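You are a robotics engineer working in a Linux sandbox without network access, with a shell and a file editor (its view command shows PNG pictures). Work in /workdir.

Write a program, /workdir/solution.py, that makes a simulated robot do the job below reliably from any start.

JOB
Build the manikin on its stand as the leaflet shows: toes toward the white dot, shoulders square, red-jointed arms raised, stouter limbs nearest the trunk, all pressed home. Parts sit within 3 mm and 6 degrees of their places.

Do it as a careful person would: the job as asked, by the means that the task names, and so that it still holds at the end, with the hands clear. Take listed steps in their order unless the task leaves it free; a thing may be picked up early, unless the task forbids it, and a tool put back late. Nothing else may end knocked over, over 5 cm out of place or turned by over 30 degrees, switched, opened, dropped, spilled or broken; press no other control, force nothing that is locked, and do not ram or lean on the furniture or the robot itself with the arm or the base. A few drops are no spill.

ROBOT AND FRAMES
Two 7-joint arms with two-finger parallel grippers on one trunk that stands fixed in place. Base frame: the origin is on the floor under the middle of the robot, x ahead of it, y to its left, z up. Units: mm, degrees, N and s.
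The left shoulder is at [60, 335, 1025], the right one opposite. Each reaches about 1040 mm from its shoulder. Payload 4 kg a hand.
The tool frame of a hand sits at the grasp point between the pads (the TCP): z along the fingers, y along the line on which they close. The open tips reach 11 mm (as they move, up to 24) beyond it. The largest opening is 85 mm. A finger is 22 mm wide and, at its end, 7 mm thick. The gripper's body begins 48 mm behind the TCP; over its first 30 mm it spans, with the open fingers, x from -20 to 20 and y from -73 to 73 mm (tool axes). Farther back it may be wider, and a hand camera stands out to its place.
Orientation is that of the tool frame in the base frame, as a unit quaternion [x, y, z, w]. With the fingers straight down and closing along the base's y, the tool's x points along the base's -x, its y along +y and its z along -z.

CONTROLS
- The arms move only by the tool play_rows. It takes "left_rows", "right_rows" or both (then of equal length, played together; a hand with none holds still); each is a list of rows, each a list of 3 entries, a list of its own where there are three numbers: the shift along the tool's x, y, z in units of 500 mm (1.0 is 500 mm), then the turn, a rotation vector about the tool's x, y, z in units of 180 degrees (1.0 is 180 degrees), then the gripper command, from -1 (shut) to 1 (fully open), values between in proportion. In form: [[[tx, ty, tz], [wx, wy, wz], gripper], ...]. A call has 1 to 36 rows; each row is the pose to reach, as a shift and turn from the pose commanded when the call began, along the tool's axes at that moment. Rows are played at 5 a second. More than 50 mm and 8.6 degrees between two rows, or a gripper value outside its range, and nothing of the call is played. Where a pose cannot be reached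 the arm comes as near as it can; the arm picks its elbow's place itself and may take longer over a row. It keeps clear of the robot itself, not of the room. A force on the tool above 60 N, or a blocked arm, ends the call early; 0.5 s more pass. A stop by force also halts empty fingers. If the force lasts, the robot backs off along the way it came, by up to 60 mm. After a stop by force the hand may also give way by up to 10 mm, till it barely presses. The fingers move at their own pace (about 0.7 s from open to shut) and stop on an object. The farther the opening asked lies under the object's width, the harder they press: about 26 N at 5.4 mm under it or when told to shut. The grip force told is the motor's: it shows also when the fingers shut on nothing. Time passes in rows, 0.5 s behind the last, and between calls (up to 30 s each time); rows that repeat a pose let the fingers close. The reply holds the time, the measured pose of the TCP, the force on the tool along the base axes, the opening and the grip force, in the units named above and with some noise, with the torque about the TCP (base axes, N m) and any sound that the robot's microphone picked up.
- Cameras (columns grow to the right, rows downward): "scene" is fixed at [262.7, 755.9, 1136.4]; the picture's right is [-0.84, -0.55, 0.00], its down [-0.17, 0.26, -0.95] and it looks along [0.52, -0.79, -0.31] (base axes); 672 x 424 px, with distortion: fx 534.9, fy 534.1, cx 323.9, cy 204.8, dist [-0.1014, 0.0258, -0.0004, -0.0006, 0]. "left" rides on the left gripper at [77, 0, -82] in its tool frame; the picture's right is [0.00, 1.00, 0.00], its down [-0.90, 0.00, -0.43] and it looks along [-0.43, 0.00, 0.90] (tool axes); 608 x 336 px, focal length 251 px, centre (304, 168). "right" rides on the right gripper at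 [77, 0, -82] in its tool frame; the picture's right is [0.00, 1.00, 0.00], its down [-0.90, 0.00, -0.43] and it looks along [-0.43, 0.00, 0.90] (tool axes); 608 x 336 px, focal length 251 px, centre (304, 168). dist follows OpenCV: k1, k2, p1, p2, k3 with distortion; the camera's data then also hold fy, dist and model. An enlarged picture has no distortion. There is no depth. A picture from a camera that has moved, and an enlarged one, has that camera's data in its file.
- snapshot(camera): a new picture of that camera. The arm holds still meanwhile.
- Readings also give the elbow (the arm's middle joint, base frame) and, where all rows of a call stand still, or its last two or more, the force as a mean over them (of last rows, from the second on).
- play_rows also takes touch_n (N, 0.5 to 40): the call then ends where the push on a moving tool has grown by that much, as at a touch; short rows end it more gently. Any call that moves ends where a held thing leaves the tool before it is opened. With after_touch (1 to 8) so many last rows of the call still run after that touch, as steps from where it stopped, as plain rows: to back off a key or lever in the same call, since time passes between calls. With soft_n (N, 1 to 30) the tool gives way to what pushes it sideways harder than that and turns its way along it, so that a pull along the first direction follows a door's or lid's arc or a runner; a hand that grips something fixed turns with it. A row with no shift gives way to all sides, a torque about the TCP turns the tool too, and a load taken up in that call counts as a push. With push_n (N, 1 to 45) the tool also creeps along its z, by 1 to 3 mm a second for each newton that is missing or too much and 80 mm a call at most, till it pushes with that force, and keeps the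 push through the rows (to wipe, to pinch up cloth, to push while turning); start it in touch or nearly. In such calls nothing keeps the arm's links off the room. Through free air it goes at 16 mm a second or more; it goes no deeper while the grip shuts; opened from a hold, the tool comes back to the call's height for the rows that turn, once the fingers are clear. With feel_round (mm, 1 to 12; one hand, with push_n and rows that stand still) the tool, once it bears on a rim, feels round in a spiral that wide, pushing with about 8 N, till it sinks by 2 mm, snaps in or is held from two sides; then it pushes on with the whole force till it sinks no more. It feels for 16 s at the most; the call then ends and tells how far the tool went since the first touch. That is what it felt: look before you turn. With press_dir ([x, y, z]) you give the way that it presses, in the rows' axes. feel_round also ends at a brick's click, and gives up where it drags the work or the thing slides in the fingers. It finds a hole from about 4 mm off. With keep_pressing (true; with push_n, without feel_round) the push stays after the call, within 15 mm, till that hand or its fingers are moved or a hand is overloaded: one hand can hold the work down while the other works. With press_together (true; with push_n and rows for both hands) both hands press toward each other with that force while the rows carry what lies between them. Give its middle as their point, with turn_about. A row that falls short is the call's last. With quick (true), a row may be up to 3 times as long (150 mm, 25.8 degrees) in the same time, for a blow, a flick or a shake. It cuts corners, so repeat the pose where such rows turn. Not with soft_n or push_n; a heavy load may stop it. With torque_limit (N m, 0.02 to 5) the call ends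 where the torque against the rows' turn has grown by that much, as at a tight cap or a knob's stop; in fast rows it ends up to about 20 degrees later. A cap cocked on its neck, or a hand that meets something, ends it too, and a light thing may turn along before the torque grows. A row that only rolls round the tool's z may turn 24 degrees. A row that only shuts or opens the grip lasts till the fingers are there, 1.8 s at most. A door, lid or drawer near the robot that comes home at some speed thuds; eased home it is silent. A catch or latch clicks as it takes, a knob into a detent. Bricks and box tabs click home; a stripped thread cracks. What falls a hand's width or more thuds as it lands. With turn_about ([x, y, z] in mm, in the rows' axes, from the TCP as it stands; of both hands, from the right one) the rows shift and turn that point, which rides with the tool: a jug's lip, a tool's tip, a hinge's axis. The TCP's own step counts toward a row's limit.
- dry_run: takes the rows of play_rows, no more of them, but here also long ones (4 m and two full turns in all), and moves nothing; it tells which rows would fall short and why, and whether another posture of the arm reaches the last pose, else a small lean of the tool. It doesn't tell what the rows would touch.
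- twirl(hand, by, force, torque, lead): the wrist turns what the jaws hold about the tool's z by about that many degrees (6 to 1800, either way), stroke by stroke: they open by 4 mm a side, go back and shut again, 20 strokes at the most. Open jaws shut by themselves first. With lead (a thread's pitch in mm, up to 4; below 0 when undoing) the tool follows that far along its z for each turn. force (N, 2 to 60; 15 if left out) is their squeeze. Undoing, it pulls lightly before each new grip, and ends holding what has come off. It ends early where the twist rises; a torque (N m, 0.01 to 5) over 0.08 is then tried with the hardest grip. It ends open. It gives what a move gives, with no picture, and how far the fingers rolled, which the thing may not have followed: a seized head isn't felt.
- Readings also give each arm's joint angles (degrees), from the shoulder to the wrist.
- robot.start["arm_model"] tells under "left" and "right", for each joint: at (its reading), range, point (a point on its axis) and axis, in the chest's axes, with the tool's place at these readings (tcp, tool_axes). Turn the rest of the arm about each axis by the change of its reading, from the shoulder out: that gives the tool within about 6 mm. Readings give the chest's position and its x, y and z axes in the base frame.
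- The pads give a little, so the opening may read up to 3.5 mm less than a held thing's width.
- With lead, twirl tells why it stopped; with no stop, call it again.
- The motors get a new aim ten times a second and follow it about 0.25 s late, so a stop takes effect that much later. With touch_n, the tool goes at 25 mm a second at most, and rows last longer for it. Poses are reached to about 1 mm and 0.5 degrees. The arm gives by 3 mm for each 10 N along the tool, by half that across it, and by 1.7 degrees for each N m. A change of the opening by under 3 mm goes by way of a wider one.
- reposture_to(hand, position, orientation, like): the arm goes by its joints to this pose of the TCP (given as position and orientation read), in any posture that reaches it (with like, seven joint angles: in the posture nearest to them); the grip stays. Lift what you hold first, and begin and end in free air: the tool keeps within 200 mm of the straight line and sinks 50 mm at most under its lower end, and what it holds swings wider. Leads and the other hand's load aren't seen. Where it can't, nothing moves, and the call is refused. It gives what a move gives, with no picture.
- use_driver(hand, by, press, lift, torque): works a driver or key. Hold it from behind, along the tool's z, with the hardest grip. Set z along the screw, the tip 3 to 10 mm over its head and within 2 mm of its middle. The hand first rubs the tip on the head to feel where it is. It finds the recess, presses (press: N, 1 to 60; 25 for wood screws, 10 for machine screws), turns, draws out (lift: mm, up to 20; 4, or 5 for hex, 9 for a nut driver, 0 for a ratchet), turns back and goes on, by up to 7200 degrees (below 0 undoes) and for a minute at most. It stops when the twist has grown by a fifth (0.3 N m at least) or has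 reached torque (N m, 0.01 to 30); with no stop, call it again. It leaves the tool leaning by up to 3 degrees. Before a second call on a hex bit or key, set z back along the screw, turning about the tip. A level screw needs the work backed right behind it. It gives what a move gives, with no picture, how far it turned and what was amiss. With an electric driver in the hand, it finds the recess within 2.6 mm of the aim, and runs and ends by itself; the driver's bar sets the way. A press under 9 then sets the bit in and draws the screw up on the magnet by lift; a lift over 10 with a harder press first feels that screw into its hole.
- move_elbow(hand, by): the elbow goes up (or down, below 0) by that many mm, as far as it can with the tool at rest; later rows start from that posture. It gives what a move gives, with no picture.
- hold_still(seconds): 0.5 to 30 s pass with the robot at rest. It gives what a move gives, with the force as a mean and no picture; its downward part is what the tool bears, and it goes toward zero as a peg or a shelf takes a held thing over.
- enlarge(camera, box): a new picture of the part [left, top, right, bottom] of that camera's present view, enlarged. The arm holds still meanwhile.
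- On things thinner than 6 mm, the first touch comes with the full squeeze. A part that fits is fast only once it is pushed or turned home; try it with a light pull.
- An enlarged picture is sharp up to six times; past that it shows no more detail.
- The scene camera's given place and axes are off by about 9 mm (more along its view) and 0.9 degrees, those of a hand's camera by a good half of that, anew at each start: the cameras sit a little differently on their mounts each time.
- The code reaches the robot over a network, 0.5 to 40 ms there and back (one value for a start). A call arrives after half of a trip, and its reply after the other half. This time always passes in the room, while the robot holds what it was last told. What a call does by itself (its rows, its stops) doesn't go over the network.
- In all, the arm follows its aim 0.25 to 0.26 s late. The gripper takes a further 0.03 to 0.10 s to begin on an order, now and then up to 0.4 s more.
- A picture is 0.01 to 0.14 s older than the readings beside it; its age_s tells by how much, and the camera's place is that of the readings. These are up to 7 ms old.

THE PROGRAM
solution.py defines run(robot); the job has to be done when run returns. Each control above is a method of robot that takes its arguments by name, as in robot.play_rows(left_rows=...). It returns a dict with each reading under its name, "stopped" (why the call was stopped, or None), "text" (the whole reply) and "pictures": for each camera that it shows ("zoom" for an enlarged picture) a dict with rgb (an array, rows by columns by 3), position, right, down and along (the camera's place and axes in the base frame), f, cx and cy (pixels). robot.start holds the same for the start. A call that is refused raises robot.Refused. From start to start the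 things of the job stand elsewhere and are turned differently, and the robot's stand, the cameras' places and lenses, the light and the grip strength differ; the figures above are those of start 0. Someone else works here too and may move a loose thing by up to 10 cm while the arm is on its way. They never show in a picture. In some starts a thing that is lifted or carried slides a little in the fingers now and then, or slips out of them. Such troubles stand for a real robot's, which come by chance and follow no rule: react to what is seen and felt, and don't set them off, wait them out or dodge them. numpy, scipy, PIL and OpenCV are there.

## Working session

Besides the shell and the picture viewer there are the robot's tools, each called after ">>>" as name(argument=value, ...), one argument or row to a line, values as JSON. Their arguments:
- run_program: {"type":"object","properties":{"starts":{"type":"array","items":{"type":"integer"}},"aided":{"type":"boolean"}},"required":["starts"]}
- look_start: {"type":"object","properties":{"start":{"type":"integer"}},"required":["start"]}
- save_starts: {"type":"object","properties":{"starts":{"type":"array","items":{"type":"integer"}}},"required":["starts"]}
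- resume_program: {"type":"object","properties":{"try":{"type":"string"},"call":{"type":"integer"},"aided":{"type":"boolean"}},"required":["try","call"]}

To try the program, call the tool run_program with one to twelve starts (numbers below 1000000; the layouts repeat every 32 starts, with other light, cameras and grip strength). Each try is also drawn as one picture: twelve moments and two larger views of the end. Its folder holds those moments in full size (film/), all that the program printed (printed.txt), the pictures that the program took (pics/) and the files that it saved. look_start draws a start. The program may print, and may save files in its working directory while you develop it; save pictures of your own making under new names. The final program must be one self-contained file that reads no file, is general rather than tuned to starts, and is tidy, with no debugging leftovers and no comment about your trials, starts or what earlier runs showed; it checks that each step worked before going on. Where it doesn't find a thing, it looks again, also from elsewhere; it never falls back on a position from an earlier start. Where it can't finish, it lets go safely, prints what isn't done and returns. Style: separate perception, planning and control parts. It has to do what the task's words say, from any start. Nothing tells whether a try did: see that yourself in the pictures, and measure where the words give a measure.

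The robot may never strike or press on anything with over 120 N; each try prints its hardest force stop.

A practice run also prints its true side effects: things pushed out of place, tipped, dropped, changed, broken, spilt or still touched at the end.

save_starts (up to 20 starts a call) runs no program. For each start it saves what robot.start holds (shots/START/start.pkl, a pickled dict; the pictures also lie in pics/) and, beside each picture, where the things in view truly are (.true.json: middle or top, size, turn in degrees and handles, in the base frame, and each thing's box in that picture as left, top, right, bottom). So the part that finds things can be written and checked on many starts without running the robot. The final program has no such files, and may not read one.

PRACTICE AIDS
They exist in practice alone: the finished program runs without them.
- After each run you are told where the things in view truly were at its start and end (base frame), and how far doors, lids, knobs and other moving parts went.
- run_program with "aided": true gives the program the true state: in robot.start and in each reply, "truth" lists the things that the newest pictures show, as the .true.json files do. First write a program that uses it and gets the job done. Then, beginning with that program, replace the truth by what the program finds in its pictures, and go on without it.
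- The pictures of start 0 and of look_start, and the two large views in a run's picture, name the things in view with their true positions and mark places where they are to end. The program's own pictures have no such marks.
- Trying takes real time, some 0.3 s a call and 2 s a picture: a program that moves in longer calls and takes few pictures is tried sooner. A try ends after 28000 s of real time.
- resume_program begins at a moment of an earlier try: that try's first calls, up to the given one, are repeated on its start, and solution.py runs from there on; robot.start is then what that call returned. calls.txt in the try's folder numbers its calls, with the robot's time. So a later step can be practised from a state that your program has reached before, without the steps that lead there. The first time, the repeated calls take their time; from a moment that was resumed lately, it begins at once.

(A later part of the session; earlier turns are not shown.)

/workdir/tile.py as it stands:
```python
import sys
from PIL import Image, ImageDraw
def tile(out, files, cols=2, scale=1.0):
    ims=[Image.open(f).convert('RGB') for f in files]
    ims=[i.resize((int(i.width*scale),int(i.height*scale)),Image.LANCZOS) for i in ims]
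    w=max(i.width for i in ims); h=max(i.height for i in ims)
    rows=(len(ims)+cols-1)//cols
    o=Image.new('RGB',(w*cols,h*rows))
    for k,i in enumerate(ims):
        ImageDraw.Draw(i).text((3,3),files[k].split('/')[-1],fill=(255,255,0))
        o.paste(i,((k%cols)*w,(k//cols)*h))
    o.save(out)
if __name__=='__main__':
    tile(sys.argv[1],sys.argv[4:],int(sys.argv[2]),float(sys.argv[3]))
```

```bash
cd /workdir && grep -c cannot runs/032_start10/log.txt; grep -vE "^  id|^     |FALLEN|STATE" runs/032_start2/log.txt | head -60 | cut -c1-200; echo; grep -nE "Looking|PLAN|RELAY|RESCUE|DROP|>>.*stopped" runs/032_start7/log.txt | tail -22 | cut -c1-220
```

```text
0
  reposture left [ -9.  30. -42.  82.  20.  76. 145.] [ -45.   44.  -61.  143.  152.   48. -128.]
   -> True
  reposture right [-33.  42. -66.  82.  38.  81. 146.] [ -45.   44.  -61.  143.  152.   48. -128.]
   -> True
CAL 14 [742.49 -29.49 757.21   0.     0.   -79.15] 0.9 [ 0.24  0.97  2.4  -0.5   0.25  0.29] [-3.92 -0.7   9.35 -0.21  0.09  0.04] [ 0.96 -0.44  0.63]
  fit1 <genexpr> stand [-0.52 -0.01  0.    0.    0.   -0.29] 0.94 [(262, 92), (257, 96)] at [741.98 -29.54 757.21] tilt 0.0
  SURVEY wanted {} lying []
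PLAN foot left at [658. 246. 755.] az -10 11 lean 45 45 w 14.1 cost 1.9 2.9
  fit2 see_part foot [-0.34  0.11 -0.01 -0.    0.    0.28] 1.00 [(150, 100)] at [664.6  244.77 748.16] tilt 0.0
  fit3 see_part foot [ 1.22 -2.12  0.    0.    0.   12.78] 0.53 [(145, 53)] at [665.9  244.27 748.16] tilt 0.0
Looking again: the foot is not where it was.
  fit4 <genexpr> stand [ 0.07  0.02  0.   -0.    0.   -0.03] 0.95 [(262, 93), (257, 96)] at [742.05 -29.52 757.21] tilt 0.0
  SURVEY wanted {} lying []
PLAN foot right at [ 686. -188.  755.] az 1 11 lean 45 45 w 14.1 cost 1.9 2.6
  fit5 see_part foot [ 0.24 -0.53  0.    0.    0.    0.15] 1.00 [(150, 100)] at [ 693.32 -188.8   748.17] tilt 0.0
  fit6 see_part foot [ 0.46  0.25  0.   -0.    0.    0.18] 1.00 [(145, 100)] at [ 693.78 -188.53  748.17] tilt 0.0
  fingers right 0 13.3 33.1 [-0.04 -0.13  0.13] [ -13.   64.  -50.  109.  132.   53. -118.] 146.7
  fit7 see_bearers stand [ 0.62 -0.22 -0.05  0.    0.    0.  ] 0.94 [(187, 94)] at [742.67 -29.74 757.16] tilt 0.0
  fit8 see_bearers stand [-0.03 -0.    0.04 -0.   -0.    0.  ] 0.90 [(77, 89)] at [742.64 -29.74 757.25] tilt 0.0
  fit9 register stand [-0.12  0.33  0.31 -0.    0.    0.  ] 0.95 [(102, 95)] at [742.52 -29.41 757.51] tilt 0.0
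  fit10 see_held foot [-0.14  0.1   0.76  0.22  0.23  0.03] 0.97 [(29, 89), (63, 100)] at [713.55 -23.41 772.73] tilt 0.3
DROP foot [733. -18. 773.]
Looking again: the foot was let fall.
  fit11 <genexpr> stand [-0.8   0.26  0.    0.    0.   -0.06] 0.87 [(262, 86), (257, 87)] at [741.84 -29.48 757.21] tilt 0.0
  fit12 examine foot [-1.2   1.5  -0.46 -0.01 -0.01 -1.63] 0.17 [(141, 15), (151, 18)] at [742.94 -40.49 758.75] tilt 0.0
  DEV foot (12.5, 0) None False
  fit13 examine foot [-0.09  0.18 -0.47  0.19 -1.01  0.6 ] 0.82 [(139, 69), (151, 93)] at [739.57 -16.91 758.86] tilt 1.0
  DEV foot (-12.5, 0) 0.6 True
  SURVEY wanted {} lying []
RESEAT foot 0.6 True
  fit14 see_part foot [-0.2   0.03 -0.02 -0.   -0.   -3.09] 0.89 [(175, 88)] at [739.43 -17.55 758.84] tilt 0.0
  fit15 see_part foot [ 0.24 -0.15 -0.05 -0.   -0.    0.81] 0.83 [(205, 82)] at [739.65 -17.6  758.79] tilt 0.0
  fingers left 0 29.6 32.2 [-0.15 -0.01  0.07] [  2.  70. -23.  56. 149. -45. -86.] 201.8
  above [0.08 0.58 1.63]
   >> left 205.5 _p2  ['heard: snap']
  fingers left 33.1 33.3 0.2 [ 0.31  0.09 -0.23] [  2.  70. -22.  56. 149. -46. -86.] 213.3
  fit16 examine foot [ 0.11  0.52  0.2  -0.01  0.4  -1.76] 0.96 [(207, 100), (164, 92)] at [739.67 -16.89 757.36] tilt 0.4
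  DEV foot (-12.5, 0) -1.8 False
PLAN foot left at [659. 242. 755.] az -79 -80 lean 45 45 w 31.0 cost 1.9 4.1
  fit17 see_part foot [-0.32  0.2  -0.02 -0.    0.    0.22] 0.96 [(175, 96)] at [665.55 244.06 748.14] tilt 0.0
  fit18 see_part foot [-0.18 -0.02 -0.04 -0.    0.   -0.05] 1.00 [(208, 99)] at [665.38 244.03 748.1 ] tilt 0.0
  fingers left 0 29.5 32.5 [0.22 0.29 0.02] [-27.  64. -26.  79. 150. -47. -65.] 226.8
  fit19 see_bearers stand [ 0.38  0.17 -0.05 -0.    0.   -0.  ] 0.97 [(152, 97)] at [742.21 -29.31 757.15] tilt 0.0
  fit20 see_bearers stand [ 0.03 -0.09  0.   -0.    0.    0.  ] 0.13 [(104, 13)] at [742.25 -29.4  757.21] tilt 0.0
  fit21 register stand [ 0.89 -4.63 -0.65  0.    0.    0.  ] 0.88 [(95, 88)] at [743.1  -33.95 756.56] tilt 0.0
  fit22 see_held foot [ 0.96 -0.22 -1.63 -0.63 -0.15 -1.03] 0.56 [(67, 94), (73, 21)] at [740.05 -14.4  768.96] tilt 0.8
  fit23 see_held foot [2.9  1.85 4.2  4.62 1.91 5.11] 0.55 [(90, 36), (101, 72)] at [737.   -13.18 774.72] tilt 4.9
  fit24 see_held foot [ -0.33  -0.54 -14.27  -1.    -3.21  -4.54] 0.86 [(21, 57), (78, 93)] at [740.65 -15.28 756.34] tilt 3.3
  above [-0.14 -0.41  9.9 ]
   >> left 245.5 _p2 stopped in row 6 (left hand): the force on the tool changed by as much []
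  above [ 0.86 -0.31  9.4 ]
   >> left 252.6 _p2 stopped in row 6 (left hand): the force on the tool changed by as much []
  above [ 0.16 -0.01  9.7 ]
   >> left 268.1 _p2 stopped in row 7 (left hand): the force on the tool changed by as much []
  above [0.36 0.49 9.7 ]
   >> left 282.2 _p2 stopped in row 5 (left hand): the force on the tool changed by as much []
  fit25 see_bearers stand [-0.25  0.83 -0.   -0.   -0.   -0.  ] 0.14 [(85, 14)] at [741.96 -28.48 757.2 ] tilt 0.0
  fit26 register stand [ 0.11  0.08  0.17 -0.   -0.    0.  ] 0.05 [(120, 5)] at [742.33 -29.24 757.37] tilt 0.0
Looking again: the figure is not where it was.
  fit27 <genexpr> stand [  0.45 -10.79   0.    -0.     0.     5.58] 0.28 [(308, 40), (317, 16)] at [742.53 -39.53 757.21] tilt 0.0

206:DROP waist ball [757.  14. 903.]
207:Looking again: the waist ball was let fall.
234:PLAN none
235:RELAY waist ball left at [663.  30. 747.] to [675. 100. 756.] az -45 0 lean 66 34 cost 6.4
240:   >> left 652.9 _p2 stopped in row 1 (left hand): the force on the tool changed by as much ['left hand out of reach, approached as far as the arm can: row 1 (row 1: joint 2, 5 at its end (1 is at the shoulder); shor
241:Looking again: the left arm was stopped in row 1 (left hand): the force on the tool changed by as much as was asked; the commanded pose now lies on the row's line, as far along as the tool got.
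268:PLAN none
269:RELAY waist ball left at [663.  30. 747.] to [ 665. -130.  756.] az -67 0 lean 67 34 cost 8.0
272:   >> left 734.3 _p2 stopped in row 3 (left hand): the force on the tool changed by as much []
273:Looking again: the left arm was stopped in row 3 (left hand): the force on the tool changed by as much as was asked; the commanded pose now lies on the row's line, as far along as the tool got.
317:PLAN none
318:RELAY waist ball right at [663.  30. 747.] to [ 665. -130.  756.] az -31 0 lean 66 34 cost 7.5
321:   >> right 953.4 _p2 stopped in row 3 (right hand): the force on the tool changed by as muc []
322:Looking again: the right arm was stopped in row 3 (right hand): the force on the tool changed by as much as was asked; the commanded pose now lies on the row's line, as far along as the tool got.
376:PLAN none
377:RELAY waist ball left at [663.  30. 747.] to [625. 130. 756.] az -2 0 lean 59 19 cost 7.6
381:   >> left 1242.8 _p2 stopped in row 14 (left hand): the force on the tool changed by as muc []
385:Looking again: the waist ball was laid out for a better grasp.
440:Looking again: no waist ball is to be seen.
494:Looking again: no waist ball is to be seen.
549:Looking again: no waist ball is to be seen.
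602:Looking again: no waist ball is to be seen.
```

View /workdir/runs/032_start7/film.png

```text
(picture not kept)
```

```bash
cd /workdir && sed -n '232,242p;268,274p;317,323p;376,386p' runs/032_start7/log.txt | cut -c1-420; grep -n "" runs/032_start7/calls.txt | awk -F'[ :]+' '($0 ~ / (64[0-9]|65[0-5]|72[0-9]|73[0-5])\.[0-9]/)' | head -30 | cut -c1-200
```

```text
  TRUTH waist ball {((663.0, 30.0, 751.0), -6.0)}
STATE 547 7
PLAN none
RELAY waist ball left at [663.  30. 747.] to [675. 100. 756.] az -45 0 lean 66 34 cost 6.4
  fit94 see_part waist ball [-0.25  0.79  0.44 -5.4  -3.9   1.37] 0.80 [(117, 80)] at [663.15  29.84 754.4 ] tilt 172.1
  fit95 see_part waist ball [ 0.02  0.04  0.59 -1.87 -3.06  3.37] 0.94 [(130, 93)] at [662.83  30.14 755.04] tilt 175.6
   >> left 650.4 _p2  ['left hand out of reach, approached as far as the arm can: row 1 (row 1: joint 2, 5 at its end (1 is at the shoulder); short by 3.0 mm and 2.0 degrees)']
   >> left 651.9 _p2  ['left hand out of reach, approached as far as the arm can: row 2 (row 2: joint 2, 5 at its end (1 is at the shoulder); short by 20.0 mm and 1.0 degrees)']
   >> left 652.9 _p2 stopped in row 1 (left hand): the force on the tool changed by as much ['left hand out of reach, approached as far as the arm can: row 1 (row 1: joint 2, 5 at its end (1 is at the shoulder); short by 10.0 mm and 2.0 degrees)']
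Looking again: the left arm was stopped in row 1 (left hand): the force on the tool changed by as much as was asked; the commanded pose now lies on the row's line, as far along as the tool got.
  fit96 <genexpr> stand [ 0.03  0.21  0.   -0.   -0.    0.09] 0.98 [(454, 99), (329, 97)] at [757.38  15.59 757.99] tilt 0.0
PLAN none
RELAY waist ball left at [663.  30. 747.] to [ 665. -130.  756.] az -67 0 lean 67 34 cost 8.0
  fit107 see_part waist ball [-0.29  1.15  0.37 -4.72 -1.93  0.2 ] 0.82 [(119, 82)] at [663.29  30.12 754.37] tilt 171.3
  fit108 see_part waist ball [ 0.31  0.15  0.65 -3.03 -1.23 -1.7 ] 0.95 [(130, 95)] at [663.43  30.61 755.06] tilt 174.2
   >> left 734.3 _p2 stopped in row 3 (left hand): the force on the tool changed by as much []
Looking again: the left arm was stopped in row 3 (left hand): the force on the tool changed by as much as was asked; the commanded pose now lies on the row's line, as far along as the tool got.
  fit109 <genexpr> stand [-0.05 -0.24  0.    0.   -0.   -0.38] 0.98 [(451, 98), (334, 96)] at [757.31  15.31 757.99] tilt 0.0
PLAN none
RELAY waist ball right at [663.  30. 747.] to [ 665. -130.  756.] az -31 0 lean 66 34 cost 7.5
  fit125 see_part waist ball [-0.18  0.68  0.69 -4.51 -6.66  0.29] 0.82 [(125, 82)] at [663.2   29.94 754.45] tilt 174.0
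  fit126 see_part waist ball [-0.68  0.16  0.44 -0.53 -2.18  2.09] 0.95 [(131, 95)] at [662.28  30.19 754.91] tilt 175.8
   >> right 953.4 _p2 stopped in row 3 (right hand): the force on the tool changed by as muc []
Looking again: the right arm was stopped in row 3 (right hand): the force on the tool changed by as much as was asked; the commanded pose now lies on the row's line, as far along as the tool got.
  fit127 <genexpr> stand [-0.06  0.32 -0.   -0.   -0.    0.42] 0.98 [(451, 98), (327, 98)] at [757.26  15.68 757.99] tilt 0.0
PLAN none
RELAY waist ball left at [663.  30. 747.] to [625. 130. 756.] az -2 0 lean 59 19 cost 7.6
  fit144 see_part waist ball [-0.08  0.18  0.51  0.35 -1.01  0.82] 0.99 [(112, 99)] at [663.48  30.08 754.22] tilt 174.8
  fit145 see_part waist ball [-0.34  0.18  0.56 -0.14  1.29  0.45] 0.99 [(127, 99)] at [663.3   30.28 754.77] tilt 173.5
  fingers left 0 22.2 21.7 [-0.11 -0.01 -0.07] [   7.   82.  -59.  104.  143.   88. -127.] 1235.7
   >> left 1242.8 _p2 stopped in row 14 (left hand): the force on the tool changed by as muc []
     unload [ 0.9 -0.5  0.2] 22.2 1
  fingers left 25.7 26.0 0.1 [-0.21 -0.05 -0.09] [-12.  74. -75.  93.  94.  71. -83.] 1245.1
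  fingers left 29.7 29.9 0.0 [ 0.11  0.04 -0.13] [-12.  74. -75.  93.  94.  71. -83.] 1246.3
Looking again: the waist ball was laid out for a better grasp.
  fit146 <genexpr> stand [-0.07 -0.2   0.   -0.   -0.   -0.19] 0.98 [(450, 97), (330, 97)] at [757.18  15.46 757.99] tilt 0.0
548:548 642.2 s dry_run
549:549 644.2 s play_rows
550:550 644.2 s dry_run
551:551 647.1 s play_rows
552:552 647.2 s enlarge
553:553 647.7 s dry_run
554:554 649.1 s play_rows
555:555 649.1 s enlarge
556:556 650.4 s play_rows
557:557 651.9 s play_rows
558:558 652.9 s play_rows
559:559 655.0 s play_rows
616:616 722.1 s dry_run
617:617 724.6 s play_rows
618:618 724.7 s dry_run
619:619 728.4 s play_rows
620:620 728.4 s enlarge
621:621 729.0 s dry_run
622:622 730.9 s play_rows
623:623 732.1 s play_rows
624:624 732.1 s enlarge
625:625 734.3 s play_rows
```

```bash
cd /workdir && cat runs/031_start19/printed.txt | head -40; tail -32 runs/031_start19/solution.py; cat exp.sh
```

```text
25 45 True tcp z 764.8 model low 740.0 [-11.   12.5  24.1] F [-0.6  0.3  0.7] lever x 0 y -15 [-35.8  64.7 -29.3  81.8 133.1   6.  -99.7]
25 60 True tcp z 761.6 model low 740.0 [-11.  -19.5  24.1] F [0.1 0.5 0.4] lever x 25 y -125 [-53.8  85.4 -60.8  89.5 164.1  28.6 -96.4]
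25 66 True tcp z 759.9 model low 740.1 [-11.  -19.5  24.1] F [-0.2  0.1  0.7] lever x -14 y 43 [-58.8  98.4 -73.   91.  170.8  33.5 -84.2]
25 70 True tcp z 761.2 model low 742.6 [-11.   12.5  24.1] F [ 0.5 -0.1  0.5] lever x -87 y 22 [-60.6 105.3 -78.7  91.2 175.3  33.7 -78.5]
25 74 True tcp z 767.8 model low 750.5 [-11.  -19.5  24.1] F [-0.5 -0.   0.2] lever x -83 y 83 [-62.1 115.6 -89.2  91.7 175.2  33.5 -64. ]
25 80 False tcp z 776.4 model low 753.8 [-38. -45. -78.] F [ 0.3 -0.3  1.2] lever x -72 y 0 [ -62.2  126.3 -100.5   91.   174.6   29.5  -48.4]
Traceback (most recent call last):
  File "solution.py", line 1700, in run
    L.go(shift((765 - low) * UP) @ t)
    ~~~~^^^^^^^^^^^^^^^^^^^^^^^^^^^^^
  File "solution.py", line 1083, in go
    raise Setback(f"the {self.name} arm does not reach its pose")
<run_path>.Setback: the left arm does not reach its pose
                    self.put_away(arm)
                work.travel(arm, work.lookout(arm, 0, work.ground.table + 60))
            except Setback as setback:
                faults.append(str(setback))
        print("Not done: " + "; ".join(faults) + "." if faults else "The manikin is built.")


def run(robot):
    builder = Builder(robot)
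    builder.build()
    builder.finish()


def run(robot):
    np.set_printoptions(precision=1, suppress=True)
    w = Workplace(robot); L = w.arms['left']
    pose = w.lookout(L, 0, 740); L.reposture(pose, L.joints.postures(pose)[0])
    for opening in (25, 60):
      for lean in (45, 60, 66, 70, 74, 80, 86) if opening == 25 else (60, 70):
        L.opening = opening
        t = shift(800, 520, 830) @ leaning(0, lean)
        L.go(t)
        b = gripper_boxes(opening); c = np.array([[x[i, 0], x[j, 1], x[k, 2]] for x in b for i in (0, 1) for j in (0, 1) for k in (0, 1)])
        low = apply(t, c)[:, 2].min()
        L.go(shift((765 - low) * UP) @ t)
        f0, t0 = L.force, L.read('ft_torque')
        st = L.follow([shift(-40 * UP) @ L.pose], step=2.5, touch_n=3)
        L.play([L.pose] * 3)
        f, tq = L.force - f0, L.read('ft_torque') - t0
        P = apply(L.pose, c); i = P[:, 2].argmin()
        print(opening, lean, bool(st), 'tcp z', L.pose[2, 3].round(1), 'model low', P[i, 2].round(1), c[i], 'F', f, 'lever x', round(-1000 * tq[1] / f[2]), 'y', round(1000 * tq[0] / f[2]), L.read('joint angles'))
        L.go(t)
# usage: sh exp.sh statefile < body   (body of function exp(b, robot))
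cd /workdir; echo $1 > resume.txt; cat src/[1-8]*.py dbg.py > solution.py
( echo; echo "def _exp(b):"; echo "    L, R = b.work.arms['left'], b.work.arms['right']; robot = L.robot"; sed 's/^/    /'; echo "Builder.build = _exp; Builder.finish = lambda s: 0" ) >> solution.py
python -c "import solution"
```

```bash
cd /workdir && grep -vE "^  id|^     |STATE" runs/032_start2/log.txt | grep -A14 "DROP chest" | cut -c1-200 | head -5;  grep -vE "^  id|^     |STATE" runs/032_start2/log.txt | grep -B8 "missed the chest" | cut -c1-200; grep -vE "^  id|^     |STATE|examine|DEV" runs/032_start2/log.txt | grep -B6 -m1 "forearm is not where" | cut -c1-200; grep -E "FALLEN.*\(|RELAY|RESCUE|PLAN|Looking" runs/032_start5/log.txt | head -20 | cut -c1-220; python tile.py v/a.png 1 1 runs/032_start5/fallen016.jpg runs/032_start5/fallen017.jpg runs/032_start9/fallen062.jpg runs/032_start7/fallen118.jpg
```

```text
DROP chest [ 777. -286.  793.]
Looking again: the chest was let fall.
  fit109 <genexpr> stand [-0.28 -0.15  0.   -0.    0.   -0.06] 0.96 [(344, 96), (417, 95)] at [744.87 -47.02 757.21] tilt 0.0
  fit110 examine foot [-0.02 -0.32  0.28 -0.01 -0.01  0.03] 0.97 [(71, 95), (108, 98)] at [746.31 -59.75 757.48] tilt 0.0
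  DEV foot (12.5, 0) -0.2 False
  fit118 examine chest [ 0.39 -0.07 -2.88 -0.   -0.01 -2.22] 0.02 [(228, 2), (256, 1)] at [745.26 -47.09 895.32] tilt 0.0
  DEV chest (0, 139) None False
  SURVEY wanted {} lying []
PLAN chest right at [ 776. -286.  767.] az 22 27 lean 45 45 w 64.6 cost 3.6 3.7
  fit119 see_part chest [ 0.97 -0.62  0.07  0.    0.    0.09] 1.00 [(322, 99)] at [ 776.49 -286.58  747.98] tilt 0.0
  fit120 see_part chest [ 0.32 -0.12  0.16  0.    0.   -0.02] 0.99 [(309, 99)] at [ 776.81 -286.69  748.14] tilt 0.0
  fingers right 0 25.8 32.0 [-0.07 -0.19  0.12] [ -26.   62.  -37.   92.  147.    9. -105.] 750.8
  fingers right 75.6 75.9 0.1 [-0.03 -0.03 -0.16] [ -26.   62.  -37.   92.  147.    9. -105.] 752.3
Looking again: the fingers missed the chest.
  TRUTH forearm {((748.0, -73.0, 988.0), -134.0), ((683.0, -154.0, 748.0), 27.0)}
PLAN forearm right at [ 969. -161.  785.] az 42 7 lean 55 45 w 11.3 cost 0.2 10.9
  cannot right [ -7.  58.  -3.  69. 110. -11. -98.] 2 right hand would fall short: row 1, 2 (row 1: joint 7 at its end (1 is at the shoulder); short by 39.0 mm and 39.0 degrees; another posture of the
  reposture right [-21.  33. -23. 101. 101.  -1. -84.] [ -8.  85. -38.  29. -13.  33. -57.]
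   -> True
  fit224 see_part forearm [ 2.24  0.46  0.23 -0.55 -0.02 -3.77] 0.56 [(142, 55)] at [ 975.11 -145.21  784.48] tilt 85.5
Looking again: the forearm is not where it was.
PLAN foot left at [687. 220. 755.] az -2 21 lean 45 45 w 14.1 cost 1.9 3.0
Looking again: the foot was let fall.
  FALLEN8 [674. -30. 754.] 3 ['foot'] [0.9  0.66 0.58 0.34 0.62 0.68 0.44 0.36] ('foot', array([679.7, -39.9, 746.1]), 'tilt 89', 'gap -0.1') cpu 21
PLAN foot right at [ 671. -213.  755.] az 4 21 lean 45 45 w 14.1 cost 1.9 2.6
Looking again: the foot was let fall.
  FALLEN16 [668. -54. 754.] 3 ['foot'] [0.36 0.42 0.7  0.56 0.35 0.41 0.58 0.51] ('foot', array([667.1, -48.9, 746.2]), 'tilt 7', 'gap -0.5') cpu 31
  FALLEN17 [668. -54. 754.] 3 ['foot'] [0.89 0.86 0.44 0.47 0.55 0.88 0.4  0.56] ('foot', array([681.9, -39.1, 746. ]), 'tilt 89', 'gap -0.3') cpu 30
PLAN foot left at [667. -49. 746.] az 13 -69 lean 59 65 w 31.0 cost 3.7 5.6
PLAN none
RELAY foot right at [682. -39. 746.] to [637. 107. 743.] az 73 90 lean 1 62 cost 6.5
Looking again: the foot was laid out for a better grasp.
Looking again: no foot is to be seen.
Looking again: no foot is to be seen.
Looking again: no foot is to be seen.
Looking again: no foot is to be seen.
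Looking again: no foot is to be seen.
Looking again: no foot is to be seen.
Looking again: no foot is to be seen.
Looking again: no foot is to be seen.
```

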